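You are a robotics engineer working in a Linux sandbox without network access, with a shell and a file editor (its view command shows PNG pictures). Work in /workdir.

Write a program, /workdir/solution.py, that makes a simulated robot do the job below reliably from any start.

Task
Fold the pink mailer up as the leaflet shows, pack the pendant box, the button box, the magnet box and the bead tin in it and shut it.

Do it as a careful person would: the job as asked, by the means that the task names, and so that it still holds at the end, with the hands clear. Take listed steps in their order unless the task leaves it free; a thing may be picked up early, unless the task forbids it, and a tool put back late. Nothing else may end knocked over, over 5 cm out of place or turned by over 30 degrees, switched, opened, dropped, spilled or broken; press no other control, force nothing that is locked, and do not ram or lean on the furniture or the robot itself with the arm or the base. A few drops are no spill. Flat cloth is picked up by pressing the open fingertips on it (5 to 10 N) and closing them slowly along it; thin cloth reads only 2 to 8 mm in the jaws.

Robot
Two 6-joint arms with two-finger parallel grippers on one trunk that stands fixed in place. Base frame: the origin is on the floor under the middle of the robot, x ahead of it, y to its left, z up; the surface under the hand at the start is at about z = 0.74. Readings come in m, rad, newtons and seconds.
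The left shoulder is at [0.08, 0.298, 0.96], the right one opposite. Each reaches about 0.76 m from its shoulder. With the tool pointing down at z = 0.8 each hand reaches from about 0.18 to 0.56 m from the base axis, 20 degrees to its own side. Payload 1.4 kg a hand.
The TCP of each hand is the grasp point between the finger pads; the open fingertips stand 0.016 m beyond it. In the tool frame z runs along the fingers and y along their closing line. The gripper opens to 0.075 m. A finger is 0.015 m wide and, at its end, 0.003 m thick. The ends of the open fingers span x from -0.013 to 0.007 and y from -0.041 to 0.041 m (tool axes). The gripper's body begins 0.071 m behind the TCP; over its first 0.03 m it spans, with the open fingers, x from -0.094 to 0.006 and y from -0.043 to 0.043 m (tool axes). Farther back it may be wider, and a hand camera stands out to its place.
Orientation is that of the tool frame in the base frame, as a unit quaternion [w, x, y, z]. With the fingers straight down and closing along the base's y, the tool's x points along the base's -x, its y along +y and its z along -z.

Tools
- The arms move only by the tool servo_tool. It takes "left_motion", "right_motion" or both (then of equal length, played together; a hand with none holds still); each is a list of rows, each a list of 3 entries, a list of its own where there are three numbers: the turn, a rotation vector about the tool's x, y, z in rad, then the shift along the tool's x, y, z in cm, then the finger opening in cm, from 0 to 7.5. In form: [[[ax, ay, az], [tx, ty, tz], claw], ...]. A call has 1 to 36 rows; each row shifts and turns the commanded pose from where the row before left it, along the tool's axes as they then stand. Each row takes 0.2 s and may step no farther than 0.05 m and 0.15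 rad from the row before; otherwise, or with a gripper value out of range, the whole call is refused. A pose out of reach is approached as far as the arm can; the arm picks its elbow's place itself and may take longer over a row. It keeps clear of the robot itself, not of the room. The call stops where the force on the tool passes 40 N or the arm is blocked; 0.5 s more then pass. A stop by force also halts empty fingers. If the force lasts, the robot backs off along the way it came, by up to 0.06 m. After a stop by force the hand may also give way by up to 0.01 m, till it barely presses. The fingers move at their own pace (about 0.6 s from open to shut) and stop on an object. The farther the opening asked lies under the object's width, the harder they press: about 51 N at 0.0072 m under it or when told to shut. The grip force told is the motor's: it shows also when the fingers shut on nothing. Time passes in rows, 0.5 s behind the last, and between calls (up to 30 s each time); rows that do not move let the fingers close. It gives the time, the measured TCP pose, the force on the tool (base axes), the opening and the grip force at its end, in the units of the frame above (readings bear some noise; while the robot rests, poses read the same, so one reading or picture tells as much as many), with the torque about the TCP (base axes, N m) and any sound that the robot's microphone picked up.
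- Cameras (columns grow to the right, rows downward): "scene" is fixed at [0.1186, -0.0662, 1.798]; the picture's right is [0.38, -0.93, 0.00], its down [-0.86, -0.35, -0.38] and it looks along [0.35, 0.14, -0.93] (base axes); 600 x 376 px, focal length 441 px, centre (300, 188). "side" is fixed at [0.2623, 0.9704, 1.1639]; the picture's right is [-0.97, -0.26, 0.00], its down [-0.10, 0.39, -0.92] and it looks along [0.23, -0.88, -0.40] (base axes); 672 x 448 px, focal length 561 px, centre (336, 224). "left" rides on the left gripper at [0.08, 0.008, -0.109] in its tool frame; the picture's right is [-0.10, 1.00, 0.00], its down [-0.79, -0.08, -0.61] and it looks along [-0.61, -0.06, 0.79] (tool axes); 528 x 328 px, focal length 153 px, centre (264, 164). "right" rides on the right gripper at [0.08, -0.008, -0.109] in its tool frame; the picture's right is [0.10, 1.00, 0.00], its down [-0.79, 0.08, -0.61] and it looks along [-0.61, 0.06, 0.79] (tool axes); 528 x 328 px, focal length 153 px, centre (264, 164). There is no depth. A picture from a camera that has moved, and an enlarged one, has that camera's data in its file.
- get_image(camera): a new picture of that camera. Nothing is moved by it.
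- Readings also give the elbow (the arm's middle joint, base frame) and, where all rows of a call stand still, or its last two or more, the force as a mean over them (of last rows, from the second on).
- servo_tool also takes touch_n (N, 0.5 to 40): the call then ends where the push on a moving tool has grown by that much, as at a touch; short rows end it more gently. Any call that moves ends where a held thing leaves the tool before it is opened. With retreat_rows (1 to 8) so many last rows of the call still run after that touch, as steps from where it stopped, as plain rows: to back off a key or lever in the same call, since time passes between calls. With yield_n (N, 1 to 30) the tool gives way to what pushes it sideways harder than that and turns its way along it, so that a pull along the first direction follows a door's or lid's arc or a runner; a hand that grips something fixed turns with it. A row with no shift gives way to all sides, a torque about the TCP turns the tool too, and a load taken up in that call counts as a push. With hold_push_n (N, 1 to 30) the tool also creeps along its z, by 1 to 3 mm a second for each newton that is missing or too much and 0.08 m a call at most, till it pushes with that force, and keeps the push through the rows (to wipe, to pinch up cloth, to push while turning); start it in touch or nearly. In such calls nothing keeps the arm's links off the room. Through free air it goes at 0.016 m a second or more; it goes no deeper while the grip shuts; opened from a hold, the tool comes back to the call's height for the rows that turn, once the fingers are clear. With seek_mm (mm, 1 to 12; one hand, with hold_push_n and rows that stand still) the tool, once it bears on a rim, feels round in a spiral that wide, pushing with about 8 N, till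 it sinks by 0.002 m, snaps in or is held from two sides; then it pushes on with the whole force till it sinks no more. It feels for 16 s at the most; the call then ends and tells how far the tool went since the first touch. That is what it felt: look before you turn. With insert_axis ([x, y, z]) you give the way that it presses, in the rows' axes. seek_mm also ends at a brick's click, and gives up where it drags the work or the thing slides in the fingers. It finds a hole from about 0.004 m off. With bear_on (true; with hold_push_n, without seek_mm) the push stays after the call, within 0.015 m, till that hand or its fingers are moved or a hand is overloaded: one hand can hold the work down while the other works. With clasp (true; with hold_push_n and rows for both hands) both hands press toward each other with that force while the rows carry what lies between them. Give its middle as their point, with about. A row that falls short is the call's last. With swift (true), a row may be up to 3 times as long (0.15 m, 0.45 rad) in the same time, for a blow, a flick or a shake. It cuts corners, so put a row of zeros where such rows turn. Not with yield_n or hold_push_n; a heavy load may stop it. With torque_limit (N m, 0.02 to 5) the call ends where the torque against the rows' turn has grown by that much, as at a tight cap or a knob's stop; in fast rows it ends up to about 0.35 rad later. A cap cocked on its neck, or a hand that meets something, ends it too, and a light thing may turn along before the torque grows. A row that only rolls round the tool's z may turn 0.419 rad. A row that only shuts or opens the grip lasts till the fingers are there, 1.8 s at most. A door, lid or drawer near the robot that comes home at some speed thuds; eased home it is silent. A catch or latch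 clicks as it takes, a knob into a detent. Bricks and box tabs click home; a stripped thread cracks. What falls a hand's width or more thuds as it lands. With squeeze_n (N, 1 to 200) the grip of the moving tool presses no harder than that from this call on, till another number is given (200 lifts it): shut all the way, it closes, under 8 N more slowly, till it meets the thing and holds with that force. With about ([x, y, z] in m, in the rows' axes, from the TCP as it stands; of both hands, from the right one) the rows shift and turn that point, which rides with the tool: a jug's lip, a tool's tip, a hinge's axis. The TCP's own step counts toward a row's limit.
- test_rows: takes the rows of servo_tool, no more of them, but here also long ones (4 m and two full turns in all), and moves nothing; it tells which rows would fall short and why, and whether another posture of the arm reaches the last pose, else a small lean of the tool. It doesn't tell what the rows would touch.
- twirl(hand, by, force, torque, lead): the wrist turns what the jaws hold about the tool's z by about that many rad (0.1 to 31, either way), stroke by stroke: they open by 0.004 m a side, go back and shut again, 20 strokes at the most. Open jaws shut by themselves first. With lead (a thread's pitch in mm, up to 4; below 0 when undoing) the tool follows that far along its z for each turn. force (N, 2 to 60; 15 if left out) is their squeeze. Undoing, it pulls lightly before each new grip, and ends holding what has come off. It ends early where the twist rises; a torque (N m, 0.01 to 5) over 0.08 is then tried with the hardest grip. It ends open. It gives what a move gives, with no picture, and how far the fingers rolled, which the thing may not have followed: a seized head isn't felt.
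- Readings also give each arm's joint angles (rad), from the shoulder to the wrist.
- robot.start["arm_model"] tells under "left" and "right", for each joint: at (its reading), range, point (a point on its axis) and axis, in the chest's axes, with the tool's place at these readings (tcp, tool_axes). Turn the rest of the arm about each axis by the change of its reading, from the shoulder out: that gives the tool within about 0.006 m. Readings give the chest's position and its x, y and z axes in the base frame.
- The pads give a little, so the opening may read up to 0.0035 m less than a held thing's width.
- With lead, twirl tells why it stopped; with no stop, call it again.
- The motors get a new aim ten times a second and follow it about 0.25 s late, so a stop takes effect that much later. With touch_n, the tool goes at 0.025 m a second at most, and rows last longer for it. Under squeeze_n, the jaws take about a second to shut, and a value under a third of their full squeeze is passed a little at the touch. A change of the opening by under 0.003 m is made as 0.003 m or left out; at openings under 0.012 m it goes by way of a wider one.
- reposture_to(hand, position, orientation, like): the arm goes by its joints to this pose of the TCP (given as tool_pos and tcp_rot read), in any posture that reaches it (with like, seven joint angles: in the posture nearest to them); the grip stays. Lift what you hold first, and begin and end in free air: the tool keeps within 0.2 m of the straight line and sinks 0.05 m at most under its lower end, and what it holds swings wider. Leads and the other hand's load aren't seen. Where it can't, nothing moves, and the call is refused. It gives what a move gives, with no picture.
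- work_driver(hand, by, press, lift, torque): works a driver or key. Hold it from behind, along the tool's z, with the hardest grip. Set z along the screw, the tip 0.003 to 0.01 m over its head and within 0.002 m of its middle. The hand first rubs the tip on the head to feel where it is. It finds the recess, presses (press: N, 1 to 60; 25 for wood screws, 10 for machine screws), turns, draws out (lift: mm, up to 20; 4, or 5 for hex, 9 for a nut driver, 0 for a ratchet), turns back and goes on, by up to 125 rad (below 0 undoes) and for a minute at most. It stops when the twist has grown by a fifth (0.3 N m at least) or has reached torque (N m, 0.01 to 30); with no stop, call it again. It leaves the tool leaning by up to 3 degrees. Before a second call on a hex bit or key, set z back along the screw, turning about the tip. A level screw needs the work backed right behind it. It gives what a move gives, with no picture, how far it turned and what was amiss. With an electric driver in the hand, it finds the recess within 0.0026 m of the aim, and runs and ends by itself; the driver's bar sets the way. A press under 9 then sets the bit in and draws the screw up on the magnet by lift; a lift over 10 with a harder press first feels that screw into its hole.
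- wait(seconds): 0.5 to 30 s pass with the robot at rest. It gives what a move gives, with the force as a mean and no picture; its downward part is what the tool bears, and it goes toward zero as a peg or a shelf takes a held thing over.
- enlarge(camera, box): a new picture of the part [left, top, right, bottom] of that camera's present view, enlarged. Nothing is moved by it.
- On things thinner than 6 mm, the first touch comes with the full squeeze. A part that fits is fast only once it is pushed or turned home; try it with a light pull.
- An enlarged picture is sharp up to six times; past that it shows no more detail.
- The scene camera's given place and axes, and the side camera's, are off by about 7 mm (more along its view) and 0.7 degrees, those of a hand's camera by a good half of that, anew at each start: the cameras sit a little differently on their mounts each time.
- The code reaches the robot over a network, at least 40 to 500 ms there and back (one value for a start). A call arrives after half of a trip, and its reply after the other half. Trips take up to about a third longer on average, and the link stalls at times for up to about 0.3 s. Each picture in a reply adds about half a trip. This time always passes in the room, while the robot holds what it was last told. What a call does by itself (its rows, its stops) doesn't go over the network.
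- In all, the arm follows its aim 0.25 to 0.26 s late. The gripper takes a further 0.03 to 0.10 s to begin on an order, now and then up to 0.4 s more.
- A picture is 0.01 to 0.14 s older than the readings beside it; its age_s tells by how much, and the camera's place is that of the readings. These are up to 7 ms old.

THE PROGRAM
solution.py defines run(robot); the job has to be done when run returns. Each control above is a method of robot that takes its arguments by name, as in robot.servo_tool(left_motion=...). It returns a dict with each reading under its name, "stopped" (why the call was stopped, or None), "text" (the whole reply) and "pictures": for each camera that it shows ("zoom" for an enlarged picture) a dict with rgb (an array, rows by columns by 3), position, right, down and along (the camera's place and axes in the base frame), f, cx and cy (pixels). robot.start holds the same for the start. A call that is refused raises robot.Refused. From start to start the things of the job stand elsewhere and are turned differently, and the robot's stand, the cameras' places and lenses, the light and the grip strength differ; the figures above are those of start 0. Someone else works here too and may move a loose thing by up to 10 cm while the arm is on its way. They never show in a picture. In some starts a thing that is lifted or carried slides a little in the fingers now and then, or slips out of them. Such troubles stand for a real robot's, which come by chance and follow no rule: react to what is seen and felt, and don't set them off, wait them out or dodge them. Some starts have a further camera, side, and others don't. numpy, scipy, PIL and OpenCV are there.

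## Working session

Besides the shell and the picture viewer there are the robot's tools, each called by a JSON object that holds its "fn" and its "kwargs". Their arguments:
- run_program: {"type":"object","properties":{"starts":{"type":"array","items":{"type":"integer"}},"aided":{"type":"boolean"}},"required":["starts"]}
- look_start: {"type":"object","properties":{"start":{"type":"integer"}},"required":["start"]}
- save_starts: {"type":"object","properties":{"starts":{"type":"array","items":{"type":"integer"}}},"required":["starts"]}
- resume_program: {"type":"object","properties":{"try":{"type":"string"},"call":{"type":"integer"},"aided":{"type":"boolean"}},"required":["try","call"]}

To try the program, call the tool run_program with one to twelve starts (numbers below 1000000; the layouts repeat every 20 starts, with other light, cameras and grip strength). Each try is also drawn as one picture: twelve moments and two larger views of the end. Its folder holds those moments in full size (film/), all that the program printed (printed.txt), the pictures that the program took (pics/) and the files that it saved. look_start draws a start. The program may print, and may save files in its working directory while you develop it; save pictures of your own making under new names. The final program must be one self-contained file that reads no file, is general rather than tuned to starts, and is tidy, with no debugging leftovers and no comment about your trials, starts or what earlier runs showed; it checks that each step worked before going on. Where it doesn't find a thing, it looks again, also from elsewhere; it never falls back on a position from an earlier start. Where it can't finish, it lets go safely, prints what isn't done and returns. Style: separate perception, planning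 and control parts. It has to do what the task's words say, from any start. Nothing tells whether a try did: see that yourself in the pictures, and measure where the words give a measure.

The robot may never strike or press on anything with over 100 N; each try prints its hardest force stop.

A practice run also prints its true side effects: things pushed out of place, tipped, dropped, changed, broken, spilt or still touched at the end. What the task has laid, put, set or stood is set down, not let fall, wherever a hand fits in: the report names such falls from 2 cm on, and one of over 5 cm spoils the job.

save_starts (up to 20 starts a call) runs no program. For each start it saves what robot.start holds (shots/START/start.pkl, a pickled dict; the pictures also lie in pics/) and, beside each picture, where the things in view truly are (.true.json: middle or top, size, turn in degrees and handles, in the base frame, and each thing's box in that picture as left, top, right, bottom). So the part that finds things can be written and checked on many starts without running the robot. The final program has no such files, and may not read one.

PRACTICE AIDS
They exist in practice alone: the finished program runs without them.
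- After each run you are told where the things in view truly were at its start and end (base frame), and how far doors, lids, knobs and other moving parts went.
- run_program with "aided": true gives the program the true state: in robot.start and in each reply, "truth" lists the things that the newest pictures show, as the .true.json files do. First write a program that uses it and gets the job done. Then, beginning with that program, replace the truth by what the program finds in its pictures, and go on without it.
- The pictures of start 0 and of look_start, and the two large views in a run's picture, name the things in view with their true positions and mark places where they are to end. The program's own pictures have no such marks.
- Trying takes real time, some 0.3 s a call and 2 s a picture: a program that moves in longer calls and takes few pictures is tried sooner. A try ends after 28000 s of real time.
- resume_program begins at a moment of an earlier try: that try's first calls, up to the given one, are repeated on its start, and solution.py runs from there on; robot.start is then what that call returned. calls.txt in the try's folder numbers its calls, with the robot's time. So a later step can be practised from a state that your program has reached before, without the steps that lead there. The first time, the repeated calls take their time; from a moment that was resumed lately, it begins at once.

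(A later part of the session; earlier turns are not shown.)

View /workdir/pics/my_scenes0.png

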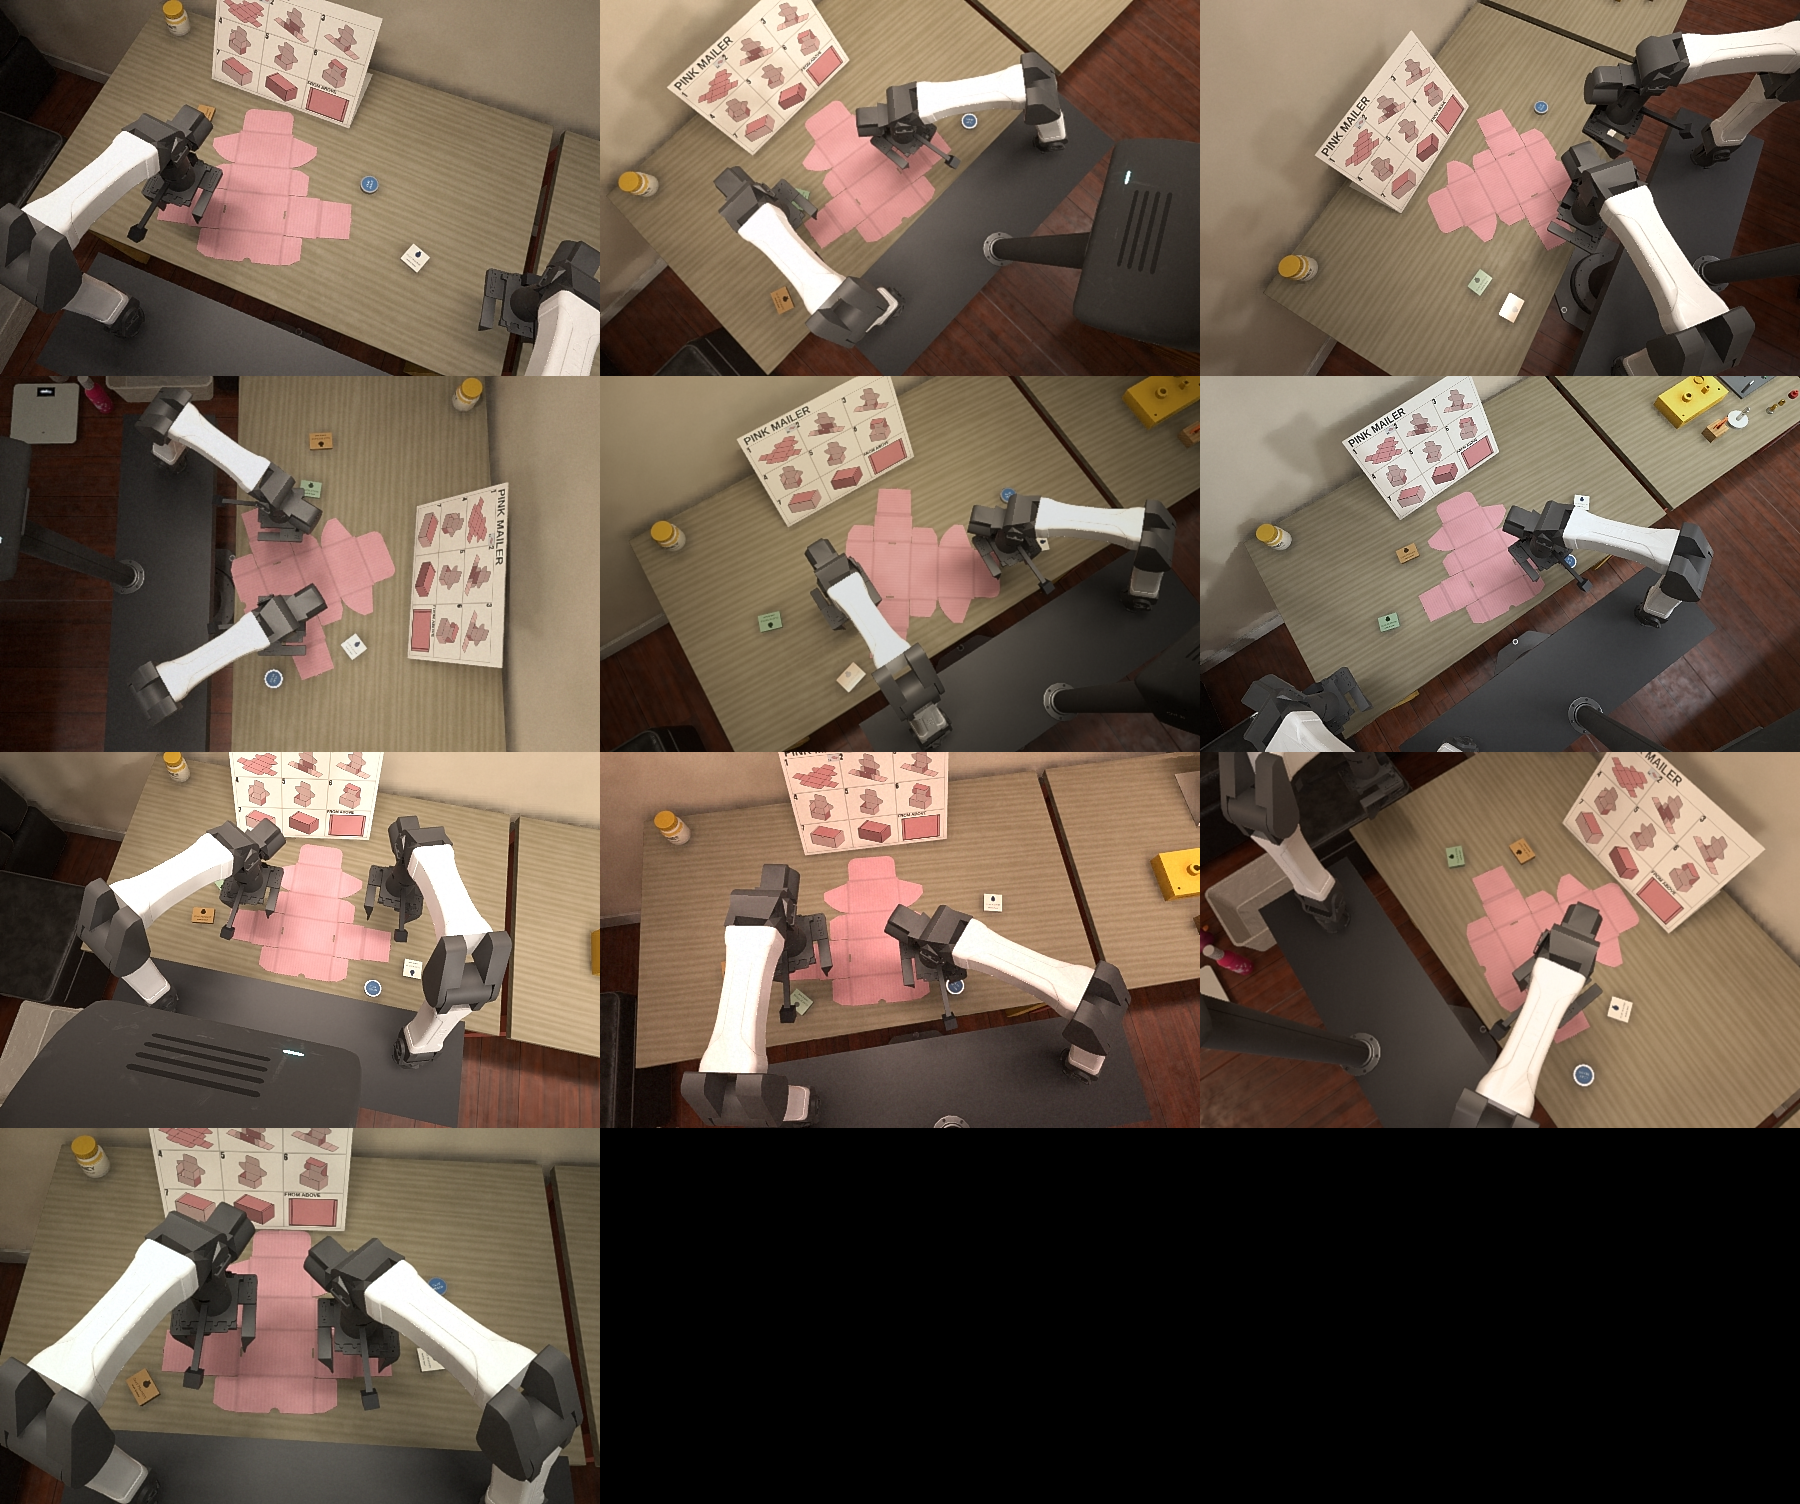

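View /workdir/pics/my_scene0.png

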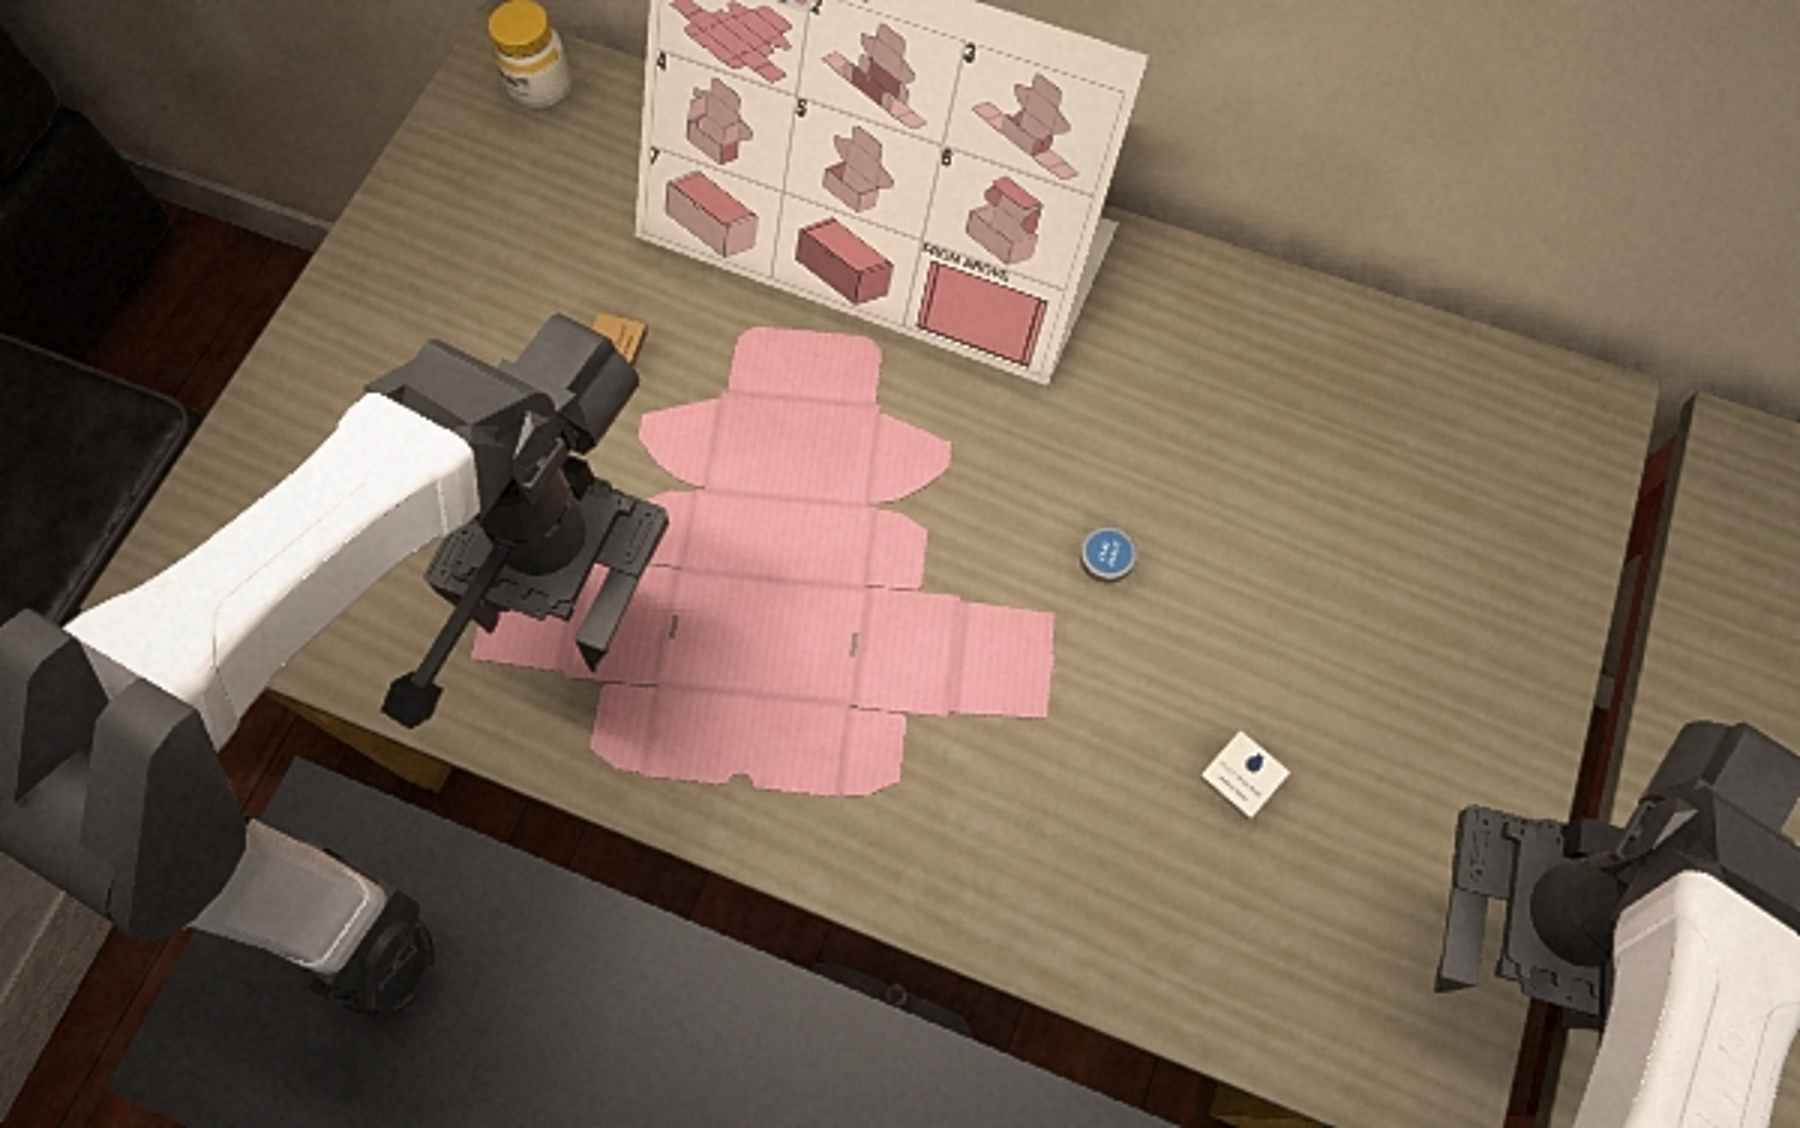

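View /workdir/pics/my_scenes1.png

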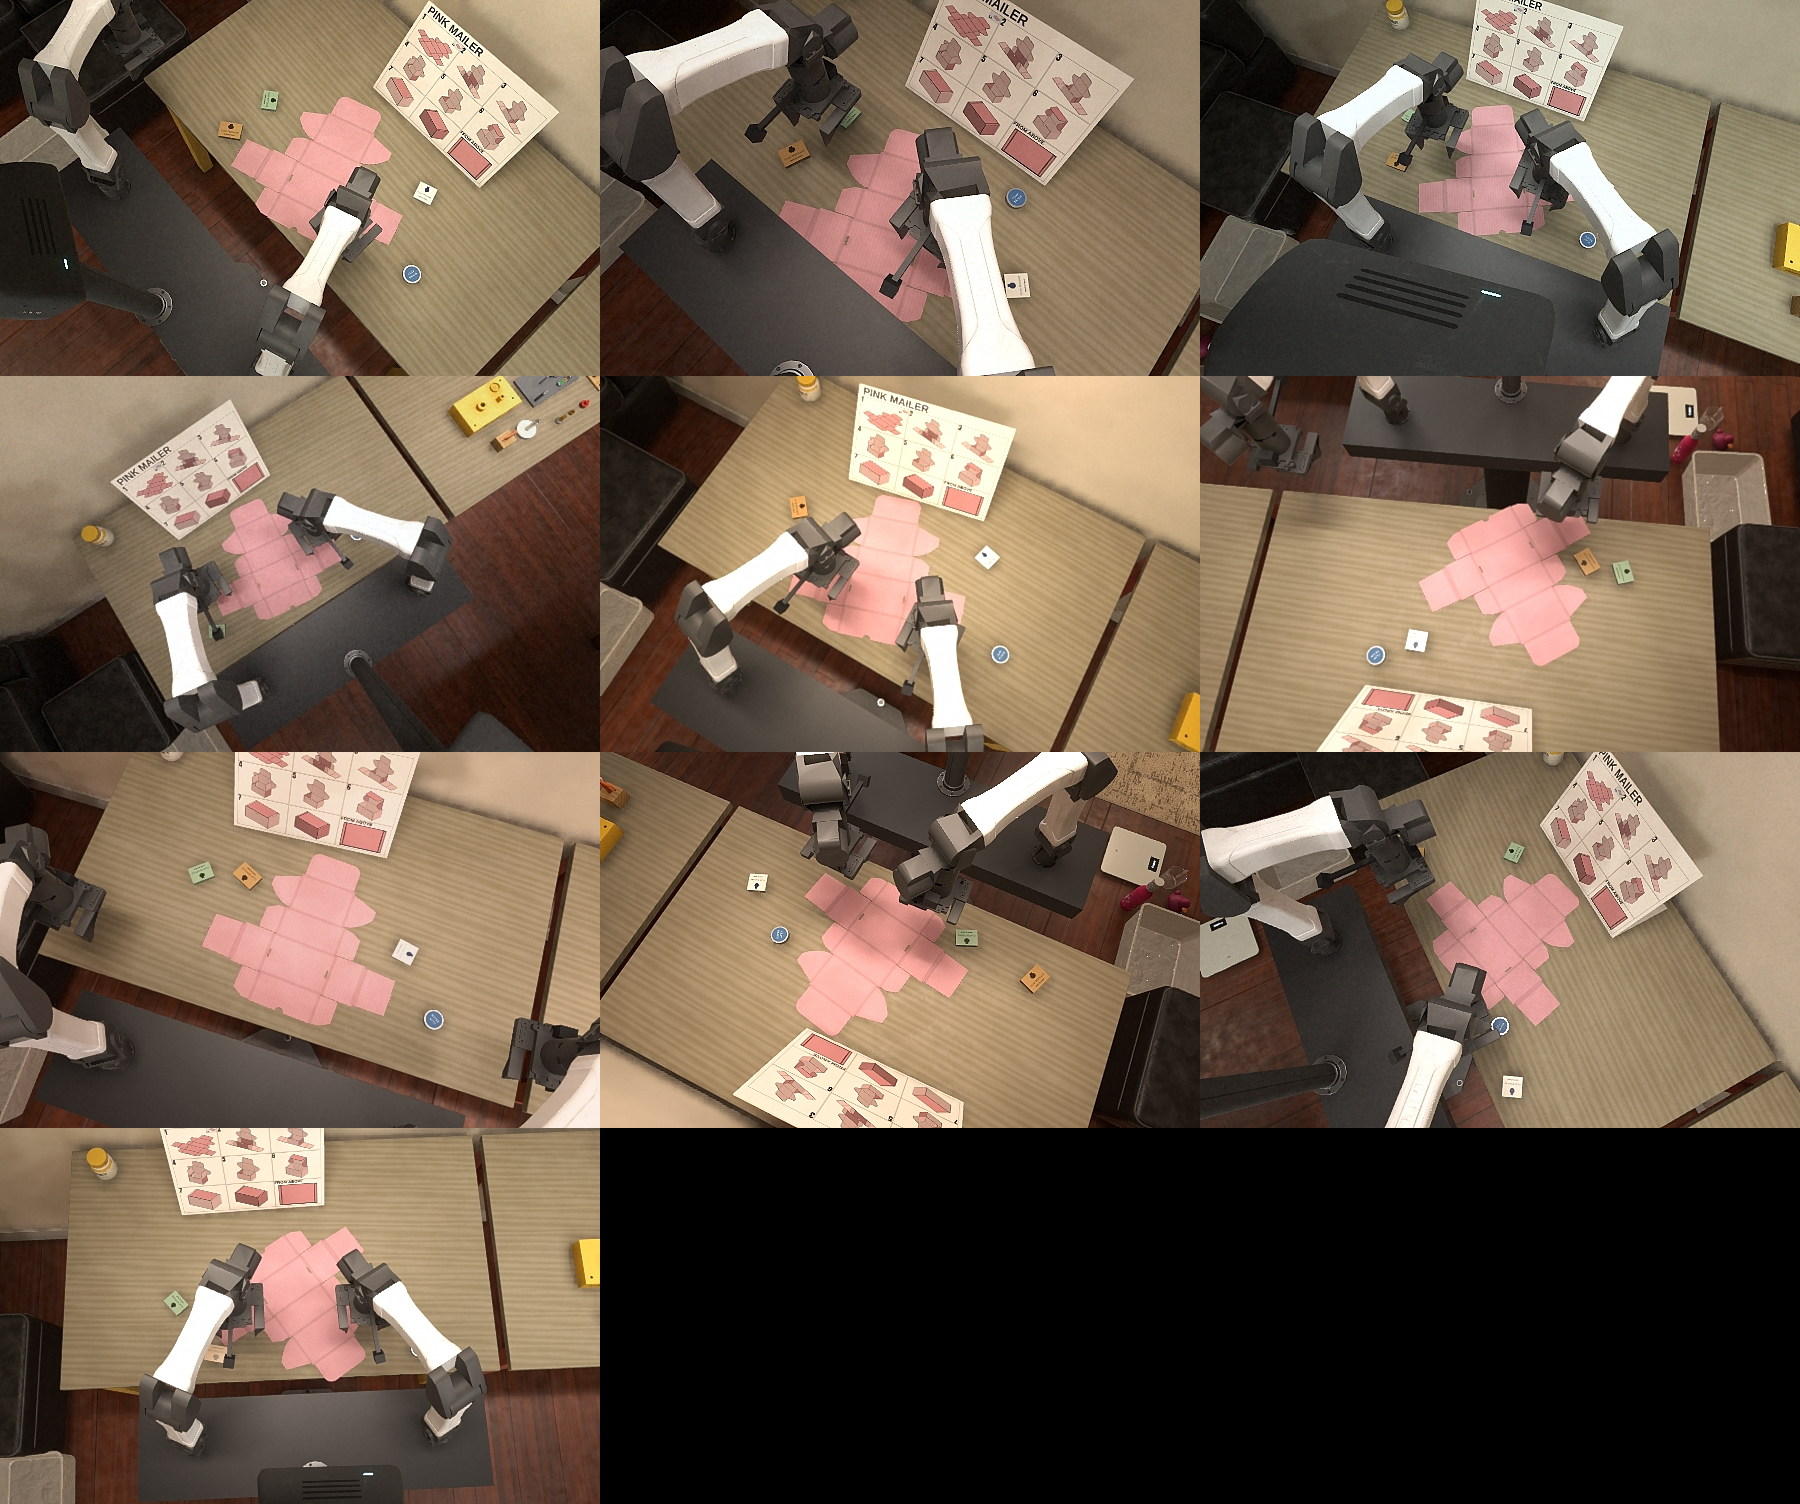

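```bash
cd /workdir; python3 -c "
import json,glob
for s in range(20):
    th={}
    for f in glob.glob(f'shots/{s}/pics/*.true.json'):
        for t in json.load(open(f))['things']: th[t['name']]=t
    m=th['pink mailer']
    bw=th.get('pink mailer back wall')
    import numpy as np
    d=np.array(bw['centre'])-np.array(m['centre']) if bw else None
    print(s, m['centre'], m['size'], m['yaw'], 'back dir', round(np.degrees(np.arctan2(d[1],d[0]))) if bw else None, [ (n[:4],th[n]['centre'][:2],th[n]['size'],th[n]['yaw']) for n in ['pendant box','button box','magnet box','bead tin'] if n in th])
    if s in(1,2,4): print(sorted(th))
"
```

```text
0 [0.404, 0.18, 0.741] [0.166, 0.103, 0.003] -75.0 back dir 15 [('pend', [0.603, 0.42], [0.064, 0.046, 0.016], 7.0), ('butt', [0.437, 0.498], [0.058, 0.044, 0.016], -37.0), ('magn', [0.436, -0.228], [0.05, 0.05, 0.016], -112.0), ('bead', [0.577, -0.066], [0.048, 0.048, 0.016], 3.0)]
1 [0.315, 0.096, 0.741] [0.166, 0.103, 0.003] -98.0 back dir -8 [('pend', [0.278, 0.519], [0.064, 0.046, 0.016], 160.0), ('butt', [0.452, 0.287], [0.058, 0.044, 0.016], -60.0), ('magn', [0.39, -0.192], [0.05, 0.05, 0.016], -57.0), ('bead', [0.259, -0.237], [0.048, 0.048, 0.016], 36.0)]
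['bead tin', 'button box', 'magnet box', 'pendant box', 'pink mailer', 'pink mailer back wall', 'pink mailer front wall', 'pink mailer inside', 'pink mailer left inner wall', 'pink mailer left outer wall', 'pink mailer left wall top', 'pink mailer right back ear', 'pink mailer right front ear', 'pink mailer right inner wall', 'pink mailer right outer wall', 'pink mailer right wall top']
2 [0.497, -0.066, 0.741] [0.166, 0.103, 0.003] -36.0 back dir 54 [('pend', [0.348, 0.298], [0.064, 0.046, 0.016], 89.0), ('butt', [0.456, 0.28], [0.058, 0.044, 0.016], -98.0), ('magn', [0.321, -0.323], [0.05, 0.05, 0.016], 168.0), ('bead', [0.549, -0.307], [0.048, 0.048, 0.016], -94.0)]
['bead tin', 'button box', 'magnet box', 'pendant box', 'pink mailer', 'pink mailer back wall', 'pink mailer front wall', 'pink mailer inside', 'pink mailer left back ear', 'pink mailer left front ear', 'pink mailer left inner wall', 'pink mailer left lid wing', 'pink mailer left outer wall', 'pink mailer left wall top', 'pink mailer right front ear', 'pink mailer right outer wall']
3 [0.353, -0.019, 0.741] [0.166, 0.103, 0.003] -69.0 back dir 21 [('pend', [0.447, 0.404], [0.064, 0.046, 0.016], -177.0), ('butt', [0.418, 0.262], [0.058, 0.044, 0.016], -9.0), ('magn', [0.533, -0.173], [0.05, 0.05, 0.016], -53.0), ('bead', [0.32, -0.257], [0.048, 0.048, 0.016], -112.0)]
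4 [0.469, 0.158, 0.741] [0.166, 0.103, 0.003] 146.0 back dir None [('pend', [0.276, 0.398], [0.064, 0.046, 0.016], -75.0), ('butt', [0.514, 0.508], [0.058, 0.044, 0.016], 72.0), ('magn', [0.318, -0.232], [0.05, 0.05, 0.016], 157.0), ('bead', [0.479, -0.243], [0.048, 0.048, 0.016], -100.0)]
['bead tin', 'button box', 'magnet box', 'pendant box', 'pink mailer', 'pink mailer front wall', 'pink mailer inside', 'pink mailer left lid wing', 'pink mailer lid', 'pink mailer right back ear', 'pink mailer right front ear', 'pink mailer right inner wall', 'pink mailer right lid wing', 'pink mailer right outer wall', 'pink mailer right wall top', 'pink mailer tuck flap']
5 [0.423, -0.032, 0.741] [0.166, 0.103, 0.003] -96.0 back dir -6 [('pend', [0.632, 0.16], [0.064, 0.046, 0.016], -98.0), ('butt', [0.475, 0.319], [0.058, 0.044, 0.016], -107.0), ('magn', [0.453, -0.412], [0.05, 0.05, 0.016], -133.0), ('bead', [0.314, -0.251], [0.048, 0.048, 0.016], 121.0)]
6 [0.338, -0.009, 0.741] [0.166, 0.103, 0.003] -88.0 back dir None [('pend', [0.331, 0.31], [0.064, 0.046, 0.016], -82.0), ('butt', [0.439, 0.269], [0.058, 0.044, 0.016], 50.0), ('magn', [0.295, -0.321], [0.05, 0.05, 0.016], 90.0), ('bead', [0.217, -0.218], [0.048, 0.048, 0.016], -86.0)]
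7 [0.403, 0.099, 0.741] [0.166, 0.103, 0.003] -94.0 back dir None [('pend', [0.417, 0.489], [0.064, 0.046, 0.016], 4.0), ('butt', [0.31, 0.318], [0.058, 0.044, 0.016], 43.0), ('magn', [0.502, -0.24], [0.05, 0.05, 0.016], -103.0), ('bead', [0.289, -0.089], [0.048, 0.048, 0.016], -152.0)]
8 [0.408, 0.005, 0.741] [0.166, 0.103, 0.003] -100.0 back dir -10 [('pend', [0.561, 0.236], [0.064, 0.046, 0.016], 86.0), ('butt', [0.403, 0.33], [0.058, 0.044, 0.016], 65.0), ('magn', [0.493, -0.251], [0.05, 0.05, 0.016], 35.0), ('bead', [0.327, -0.318], [0.048, 0.048, 0.016], 131.0)]
9 [0.355, 0.094, 0.741] [0.166, 0.103, 0.003] -88.0 back dir None [('pend', [0.263, 0.366], [0.064, 0.046, 0.016], -143.0), ('butt', [0.464, 0.319], [0.058, 0.044, 0.016], -152.0), ('magn', [0.356, -0.23], [0.05, 0.05, 0.016], -170.0), ('bead', [0.523, -0.25], [0.048, 0.048, 0.016], -69.0)]
10 [0.457, -0.012, 0.741] [0.166, 0.103, 0.003] -69.0 back dir 20 [('pend', [0.395, 0.279], [0.064, 0.046, 0.016], -52.0), ('butt', [0.541, 0.277], [0.058, 0.044, 0.016], -139.0), ('magn', [0.673, -0.22], [0.05, 0.05, 0.016], -70.0), ('bead', [0.489, -0.35], [0.048, 0.048, 0.016], -11.0)]
11 [0.252, 0.054, 0.741] [0.166, 0.103, 0.003] -68.0 back dir None [('pend', [0.299, 0.359], [0.064, 0.046, 0.016], -22.0), ('butt', [0.454, 0.33], [0.058, 0.044, 0.016], 1.0), ('magn', [0.379, -0.221], [0.05, 0.05, 0.016], 41.0), ('bead', [0.541, -0.109], [0.048, 0.048, 0.016], -10.0)]
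12 [0.329, 0.074, 0.741] [0.166, 0.103, 0.003] -65.0 back dir 24 [('pend', [0.312, 0.4], [0.064, 0.046, 0.016], 89.0), ('butt', [0.467, 0.423], [0.058, 0.044, 0.016], -103.0), ('magn', [0.45, -0.215], [0.05, 0.05, 0.016], 64.0), ('bead', [0.278, -0.217], [0.048, 0.048, 0.016], 68.0)]
13 [0.336, 0.067, 0.741] [0.166, 0.103, 0.003] -98.0 back dir None [('pend', [0.504, 0.339], [0.064, 0.046, 0.016], 22.0), ('butt', [0.289, 0.355], [0.058, 0.044, 0.016], 61.0), ('magn', [0.396, -0.234], [0.05, 0.05, 0.016], -17.0), ('bead', [0.308, -0.262], [0.048, 0.048, 0.016], -115.0)]
14 [0.445, 0.113, 0.741] [0.166, 0.103, 0.003] -73.0 back dir None [('pend', [0.557, 0.443], [0.064, 0.046, 0.016], -139.0), ('butt', [0.466, 0.389], [0.058, 0.044, 0.016], -119.0), ('magn', [0.689, -0.107], [0.05, 0.05, 0.016], -15.0), ('bead', [0.463, -0.26], [0.048, 0.048, 0.016], -7.0)]
15 [0.4, 0.029, 0.741] [0.166, 0.103, 0.003] -57.0 back dir 33 [('pend', [0.395, 0.248], [0.064, 0.046, 0.016], -146.0), ('butt', [0.416, 0.346], [0.058, 0.044, 0.016], 17.0), ('magn', [0.648, -0.179], [0.05, 0.05, 0.016], -94.0), ('bead', [0.695, -0.277], [0.048, 0.048, 0.016], -45.0)]
16 [0.384, 0.004, 0.741] [0.166, 0.103, 0.003] -94.0 back dir None [('pend', [0.564, 0.199], [0.064, 0.046, 0.016], 64.0), ('butt', [0.535, 0.317], [0.058, 0.044, 0.016], 130.0), ('magn', [0.49, -0.245], [0.05, 0.05, 0.016], 169.0), ('bead', [0.35, -0.351], [0.048, 0.048, 0.016], 58.0)]
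17 [0.389, -0.004, 0.741] [0.166, 0.103, 0.003] -101.0 back dir None [('pend', [0.34, 0.407], [0.064, 0.046, 0.016], 157.0), ('butt', [0.312, 0.204], [0.058, 0.044, 0.016], -66.0), ('magn', [0.411, -0.385], [0.05, 0.05, 0.016], -68.0), ('bead', [0.518, -0.25], [0.048, 0.048, 0.016], 23.0)]
18 [0.432, 0.127, 0.741] [0.166, 0.103, 0.003] -76.0 back dir None [('pend', [0.351, 0.499], [0.064, 0.046, 0.016], 153.0), ('butt', [0.63, 0.367], [0.058, 0.044, 0.016], 38.0), ('magn', [0.322, -0.225], [0.05, 0.05, 0.016], 149.0), ('bead', [0.361, -0.076], [0.048, 0.048, 0.016], 33.0)]
19 [0.479, 0.053, 0.741] [0.166, 0.103, 0.003] 123.0 back dir -147 [('pend', [0.289, 0.254], [0.064, 0.046, 0.016], 78.0), ('butt', [0.438, 0.367], [0.058, 0.044, 0.016], 40.0), ('magn', [0.379, -0.226], [0.05, 0.05, 0.016], -54.0), ('bead', [0.279, -0.307], [0.048, 0.048, 0.016], -95.0)]
```

```bash
cd /workdir; python3 -c "
import pickle, numpy as np
from PIL import Image
ims=[]
for s in range(20):
    d=pickle.load(open(f'shots/{s}/start.pkl','rb'))
    p=d['pictures']['side']
    print(s, p['rgb'].shape, p['position'], p['along'], p['f'], d['pictures']['left']['f'], d['pictures']['left']['rgb'].shape)
    ims.append(p['rgb'])
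W=Image.new('RGB',(672*3,448*3))
for i,im in enumerate(ims[:9]):
    W.paste(Image.fromarray(im),((i%3)*672,(i//3)*448))
W.save(f'pics/my_sides.png')
"
```

```text
0 (448, 672, 3) [0.2623 0.9704 1.1639] [ 0.235  -0.8845 -0.4031] 561.0 153.1 (328, 528, 3)
1 (448, 672, 3) [-0.0321  0.9961  1.1177] [ 0.3508 -0.882  -0.3148] 599.2 153.1 (328, 528, 3)
2 (448, 672, 3) [-0.0803 -0.9606  1.3907] [ 0.4683  0.7514 -0.4649] 615.4 153.1 (328, 528, 3)
3 (448, 672, 3) [0.1779 0.9142 1.1016] [ 0.2446 -0.9155 -0.3194] 615.4 153.1 (328, 528, 3)
4 (448, 672, 3) [ 0.202  -0.7083  1.0707] [ 0.3103  0.908  -0.2815] 565.9 153.1 (328, 528, 3)
5 (448, 672, 3) [-0.1202  1.1219  1.1536] [ 0.3864 -0.8946 -0.2246] 615.4 153.1 (328, 528, 3)
6 (448, 672, 3) [ 0.3661 -0.87    1.0821] [-0.1006  0.958  -0.2684] 531.6 153.1 (328, 528, 3)
7 (448, 672, 3) [-0.0242  0.8912  1.1057] [ 0.4094 -0.855  -0.3183] 615.4 153.1 (328, 528, 3)
8 (448, 672, 3) [ 0.066  -1.1492  1.2677] [ 0.2705  0.9021 -0.3363] 615.4 153.1 (328, 528, 3)
9 (448, 672, 3) [0.1652 0.8475 1.1856] [ 0.2905 -0.855  -0.4296] 529.1 153.1 (328, 528, 3)
10 (448, 672, 3) [0.2306 0.93   1.0477] [ 0.2604 -0.9413 -0.2149] 615.4 153.1 (328, 528, 3)
11 (448, 672, 3) [0.1737 0.8615 1.078 ] [ 0.1762 -0.9424 -0.2843] 575.0 153.1 (328, 528, 3)
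12 (448, 672, 3) [0.028  0.8694 1.2492] [ 0.3394 -0.8213 -0.4585] 586.9 153.1 (328, 528, 3)
13 (448, 672, 3) [-0.01    1.1542  1.3436] [ 0.2975 -0.8657 -0.4025] 615.4 153.1 (328, 528, 3)
14 (448, 672, 3) [0.0066 0.8572 1.1057] [ 0.5129 -0.7998 -0.3118] 615.4 153.1 (328, 528, 3)
15 (448, 672, 3) [ 0.0965 -0.89    1.0838] [ 0.4093  0.8912 -0.1953] 615.4 153.1 (328, 528, 3)
16 (448, 672, 3) [0.5041 0.8729 1.2276] [-0.0359 -0.9043 -0.4253] 589.4 153.1 (328, 528, 3)
17 (448, 672, 3) [0.1457 0.8661 1.1122] [ 0.3382 -0.8732 -0.3509] 569.5 153.1 (328, 528, 3)
18 (448, 672, 3) [ 0.2485 -0.7165  1.0697] [ 0.1728  0.9448 -0.2782] 570.5 153.1 (328, 528, 3)
19 (448, 672, 3) [-0.013   0.8688  1.1089] [ 0.4273 -0.8627 -0.2704] 593.6 153.1 (328, 528, 3)
```

View /workdir/pics/my_sides.png

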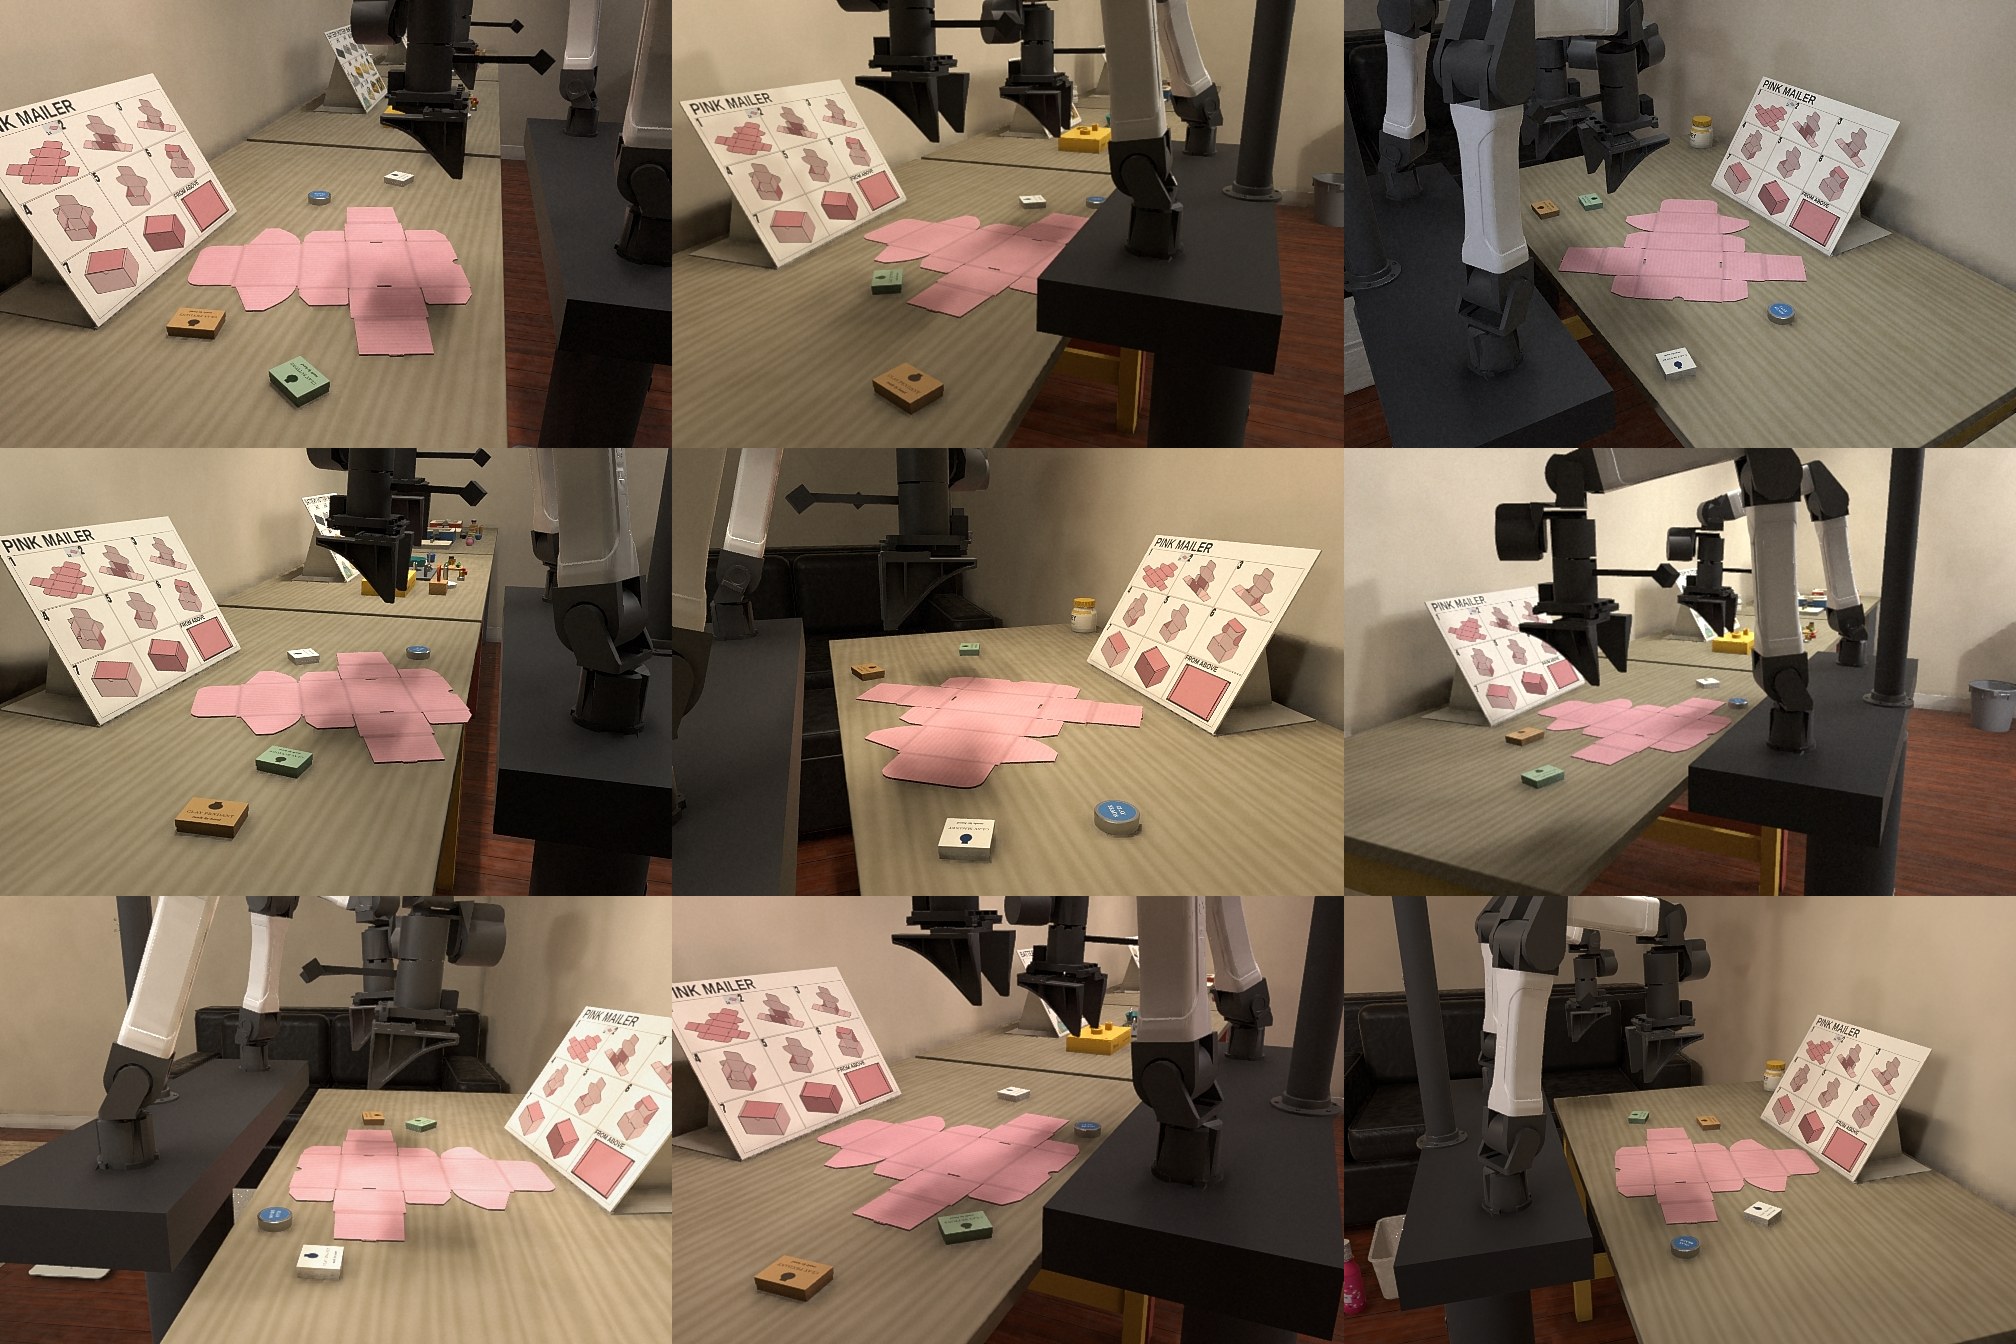

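```bash
cd /workdir; cat > solution.py <<'EOF'
import numpy as np, json, time, os
from scipy.spatial.transform import Rotation as Rot
from PIL import Image
def q2R(q): return Rot.from_quat([q[1],q[2],q[3],q[0]]).as_matrix()
def proj(p,X):
    d=np.array(X)-p['position']; z=d@p['along']
    return np.array([p['cx']+p['f']*(d@p['right'])/z, p['cy']+p['f']*(d@p['down'])/z])
def run(robot):
    print(os.getcwd(), [a for a in dir(robot) if not a.startswith('_')])
    s=robot.start
    print(s.keys())
    print(json.dumps(s.get('truth')))
    r=robot.enlarge(camera='side',box=[0,70,240,330])
    print(r.keys(), r['text'])
    z=r['pictures']['zoom']; print({k:(v if k!='rgb' else v.shape) for k,v in z.items()})
    robot.enlarge(camera='side',box=[360,0,560,190])
    robot.enlarge(camera='scene',box=[205,0,390,130])
    rows=[]
    R=q2R(s['left_tcp_rot'])
    for i in range(6): rows.append([[0,0,0],list(R.T@np.array([-0.5,4,1.0])),7.5])
    t=time.time()
    r=robot.servo_tool(left_motion=rows)
    print(time.time()-t, r['text'], r.keys(), list(r['pictures']))
    print(json.dumps(r.get('truth')))
    r=robot.get_image(camera='scene')
    print(r['text'], json.dumps(r.get('truth')))
    robot.enlarge(camera='scene',box=[150,100,360,275])
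    robot.enlarge(camera='scene',box=[150,180,250,275])
    robot.enlarge(camera='scene',box=[260,180,360,275])
    robot.enlarge(camera='scene',box=[210,100,320,190])
    robot.enlarge(camera='side',box=[180,195,480,365])
    robot.enlarge(camera='side',box=[330,260,480,365])
    robot.enlarge(camera='side',box=[180,220,330,320])
    robot.enlarge(camera='side',box=[0,110,120,200])
    robot.enlarge(camera='side',box=[80,90,200,180])
    robot.enlarge(camera='side',box=[30,170,150,260])
    robot.enlarge(camera='side',box=[110,130,230,220])
    robot.enlarge(camera='side',box=[70,205,200,305])
EOF
```

```text
(no output)
```

{"fn": "run_program", "kwargs": {"starts": [0], "aided": true}}

```text
start 0: the program ran to its end; ended at 3 s after 17 calls; force stops 0; side effects: none; picture: runs/002_start0/film.png
truly, at the start (base frame, m): pink mailer middle [0.404, 0.18, 0.741], turned -75.0 degrees; pendant box middle [0.603, 0.42, 0.748], turned 7.0 degrees; pink mailer inside top [0.408, 0.181, 0.743], turned -75.0 degrees; button box middle [0.437, 0.498, 0.748], turned -37.0 degrees; magnet box middle [0.436, -0.228, 0.748], turned -112.0 degrees; bead tin middle [0.577, -0.066, 0.748], turned 3.0 degrees; pink mailer left front ear middle [0.291, 0.256, 0.741], turned to -0.0 degrees (shut 90.0, open 0.0); pink mailer left outer wall middle [0.371, 0.298, 0.741], turned to -0.0 degrees (shut 90.0, open 0.0); pink mailer left wall top middle [0.36, 0.338, 0.741], turned to 0.0 degrees (shut 90.0, open 0.0); pink mailer front wall middle [0.317, 0.156, 0.741], turned to -0.0 degrees (shut 90.0, open 0.0); pink mailer left inner wall middle [0.349, 0.377, 0.741], turned to 0.0 degrees (shut 90.0, open 0.0); pink mailer left back ear middle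 [0.462, 0.303, 0.741], turned to 0.0 degrees (shut 90.0, open 0.0); pink mailer back wall middle [0.491, 0.204, 0.741], turned to -0.0 degrees (shut 90.0, open 0.0); pink mailer right front ear middle [0.346, 0.057, 0.741], turned to -0.0 degrees (shut 90.0, open 0.0); pink mailer right outer wall middle [0.436, 0.062, 0.741], turned to -0.0 degrees (shut 90.0, open 0.0); pink mailer left lid wing middle [0.548, 0.324, 0.741], turned to 0.0 degrees (shut 90.0, open 0.0)
truly, at the end (base frame, m): pink mailer middle [0.404, 0.18, 0.741], turned -75.0 degrees; pendant box middle [0.603, 0.42, 0.748], turned 7.0 degrees; pink mailer inside top [0.408, 0.181, 0.743], turned -75.0 degrees; button box middle [0.437, 0.498, 0.748], turned -37.0 degrees; magnet box middle [0.436, -0.228, 0.748], turned -112.0 degrees; bead tin middle [0.577, -0.066, 0.748], turned 3.0 degrees; pink mailer left inner wall middle [0.349, 0.377, 0.741], turned to 0.0 degrees (shut 90.0, open 0.0); pink mailer left wall top middle [0.36, 0.338, 0.741], turned to 0.0 degrees (shut 90.0, open 0.0); pink mailer left outer wall middle [0.371, 0.298, 0.741], turned to -0.0 degrees (shut 90.0, open 0.0); pink mailer left front ear middle [0.291, 0.256, 0.741], turned to -0.0 degrees (shut 90.0, open 0.0); pink mailer left back ear middle [0.462, 0.303, 0.741], turned to 0.0 degrees (shut 90.0, open 0.0); pink mailer left lid wing middle [0.548, 0.324, 0.741], turned to 0.0 degrees (shut 90.0, open 0.0); pink mailer front wall middle [0.317, 0.156, 0.741], turned to -0.0 degrees (shut 90.0, open 0.0)
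truly, parts that move: pink mailer left front ear turns from 90 (shut) to 0 (open) degrees: -0 at the start, -0 to -0 on the way, -0 at the end; pink mailer left outer wall turns from 90 (shut) to 0 (open) degrees: -0 at the start, -0 to -0 on the way, -0 at the end; pink mailer left wall top turns from 90 (shut) to 0 (open) degrees: 0 at the start, 0 to 0 on the way, 0 at the end; pink mailer front wall turns from 90 (shut) to 0 (open) degrees: -0 at the start, -0 to -0 on the way, -0 at the end; pink mailer left inner wall turns from 90 (shut) to 0 (open) degrees: 0 at the start, 0 to 0 on the way, 0 at the end; pink mailer left back ear turns from 90 (shut) to 0 (open) degrees: 0 at the start, 0 to 0 on the way, 0 at the end; pink mailer back wall turns from 90 (shut) to 0 (open) degrees: -0 at the start, -0 to -0 on the way, -0 at the end; pink mailer right front ear turns from 90 (shut) to 0 (open) degrees: -0 at the start, -0 to -0 on the way, -0 at the end
0.741], "now": 0.0, "shut_open": [90.0, 0.0]}, {"name": "pink mailer front wall", "centre": [0.317, 0.156, 0.741], "moves": "turns", "axis": [-0.27, 0.96, 0.0], "pivot": [0.354, 0.166, 0.741], "now": -0.0, "shut_open": [90.0, 0.0]}]
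taken [{"name": "pink mailer", "centre": [0.404, 0.18, 0.741], "size": [0.166, 0.103, 0.003], "yaw": -75.0, "tilt": 0, "foot_top_z": [0.74, 0.743]}, {"name": "pendant box", "centre": [0.603, 0.42, 0.748], "size": [0.064, 0.046, 0.016], "yaw": 7.0, "tilt": 0, "foot_top_z": [0.74, 0.755]}, {"name": "pink mailer inside", "top": [0.408, 0.181, 0.743], "size": [0.122, 0.076], "yaw": -75.0}, {"name": "button box", "centre": [0.437, 0.498, 0.748], "size": [0.058, 0.044, 0.016], "yaw": -37.0, "tilt": 0, "foot_top_z": [0.74, 0.755]}, {"name": "magnet box", "centre": [0.436, -0.228, 0.748], "size": [0.05, 0.05, 0.016], "yaw": -112.0, "tilt": 0, "foot_top_z": [0.74, 0.755]}, {"name": "bead tin", "centre": [0.577, -0.066, 0.748], "size": [0.048, 0.048, 0.016], "yaw": 3.0, "tilt": 0, "foot_top_z": [0.74, 0.756]}, {"name": "pink mailer left inner wall", "centre": [0.349, 0.377, 0.741], "handles": [[0.341, 0.407, 0.741]], "moves": "turns", "axis": [0.96, 0.27, 0.0], "pivot": [0.359, 0.341, 0.741], "now": 0.0, "shut_open": [90.0, 0.0]}, {"name": "pink mailer left wall top", "centre": [0.36, 0.338, 0.741], "moves": "turns", "axis": [0.96, 0.27, 0.0], "pivot": [0.361, 0.335, 0.741], "now": 0.0, "shut_open": [90.0, 0.0]}, {"name": "pink mailer left outer wall", "centre": [0.371, 0.298, 0.741], "moves": "turns", "axis": [0.96, 0.27, 0.0], "pivot": [0.382, 0.26, 0.741], "now": -0.0, "shut_open": [90.0, 0.0]}, {"name": "pink mailer left front ear", "centre": [0.291, 0.256, 0.741], "handles": [[0.29, 0.273, 0.741]], "moves": "turns", "axis": [0.96, 0.27, 0.0], "pivot": [0.295, 0.233, 0.741], "now": -0.0, "shut_open": [90.0, 0.0]}, {"name": "pink mailer left back ear", "centre": [0.462, 0.303, 0.741], "handles": [[0.454, 0.318, 0.741]], "moves": "turns", "axis": [0.96, 0.27, 0.0], "pivot": [0.47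, 0.281, 0.741], "now": 0.0, "shut_open": [90.0, 0.0]}, {"name": "pink mailer left lid wing", "centre": [0.548, 0.324, 0.741], "handles": [[0.552, 0.358, 0.741]], "moves": "turns", "axis": [0.96, 0.27, 0.0], "pivot": [0.555, 0.296, 0.741], "now": 0.0, "shut_open": [90.0, 0.0]}, {"name": "pink mailer front wall", "centre": [0.317, 0.156, 0.741], "moves": "turns", "axis": [-0.27, 0.96, 0.0], "pivot": [0.354, 0.166, 0.741], "now": -0.0, "shut_open": [90.0, 0.0]}]
```

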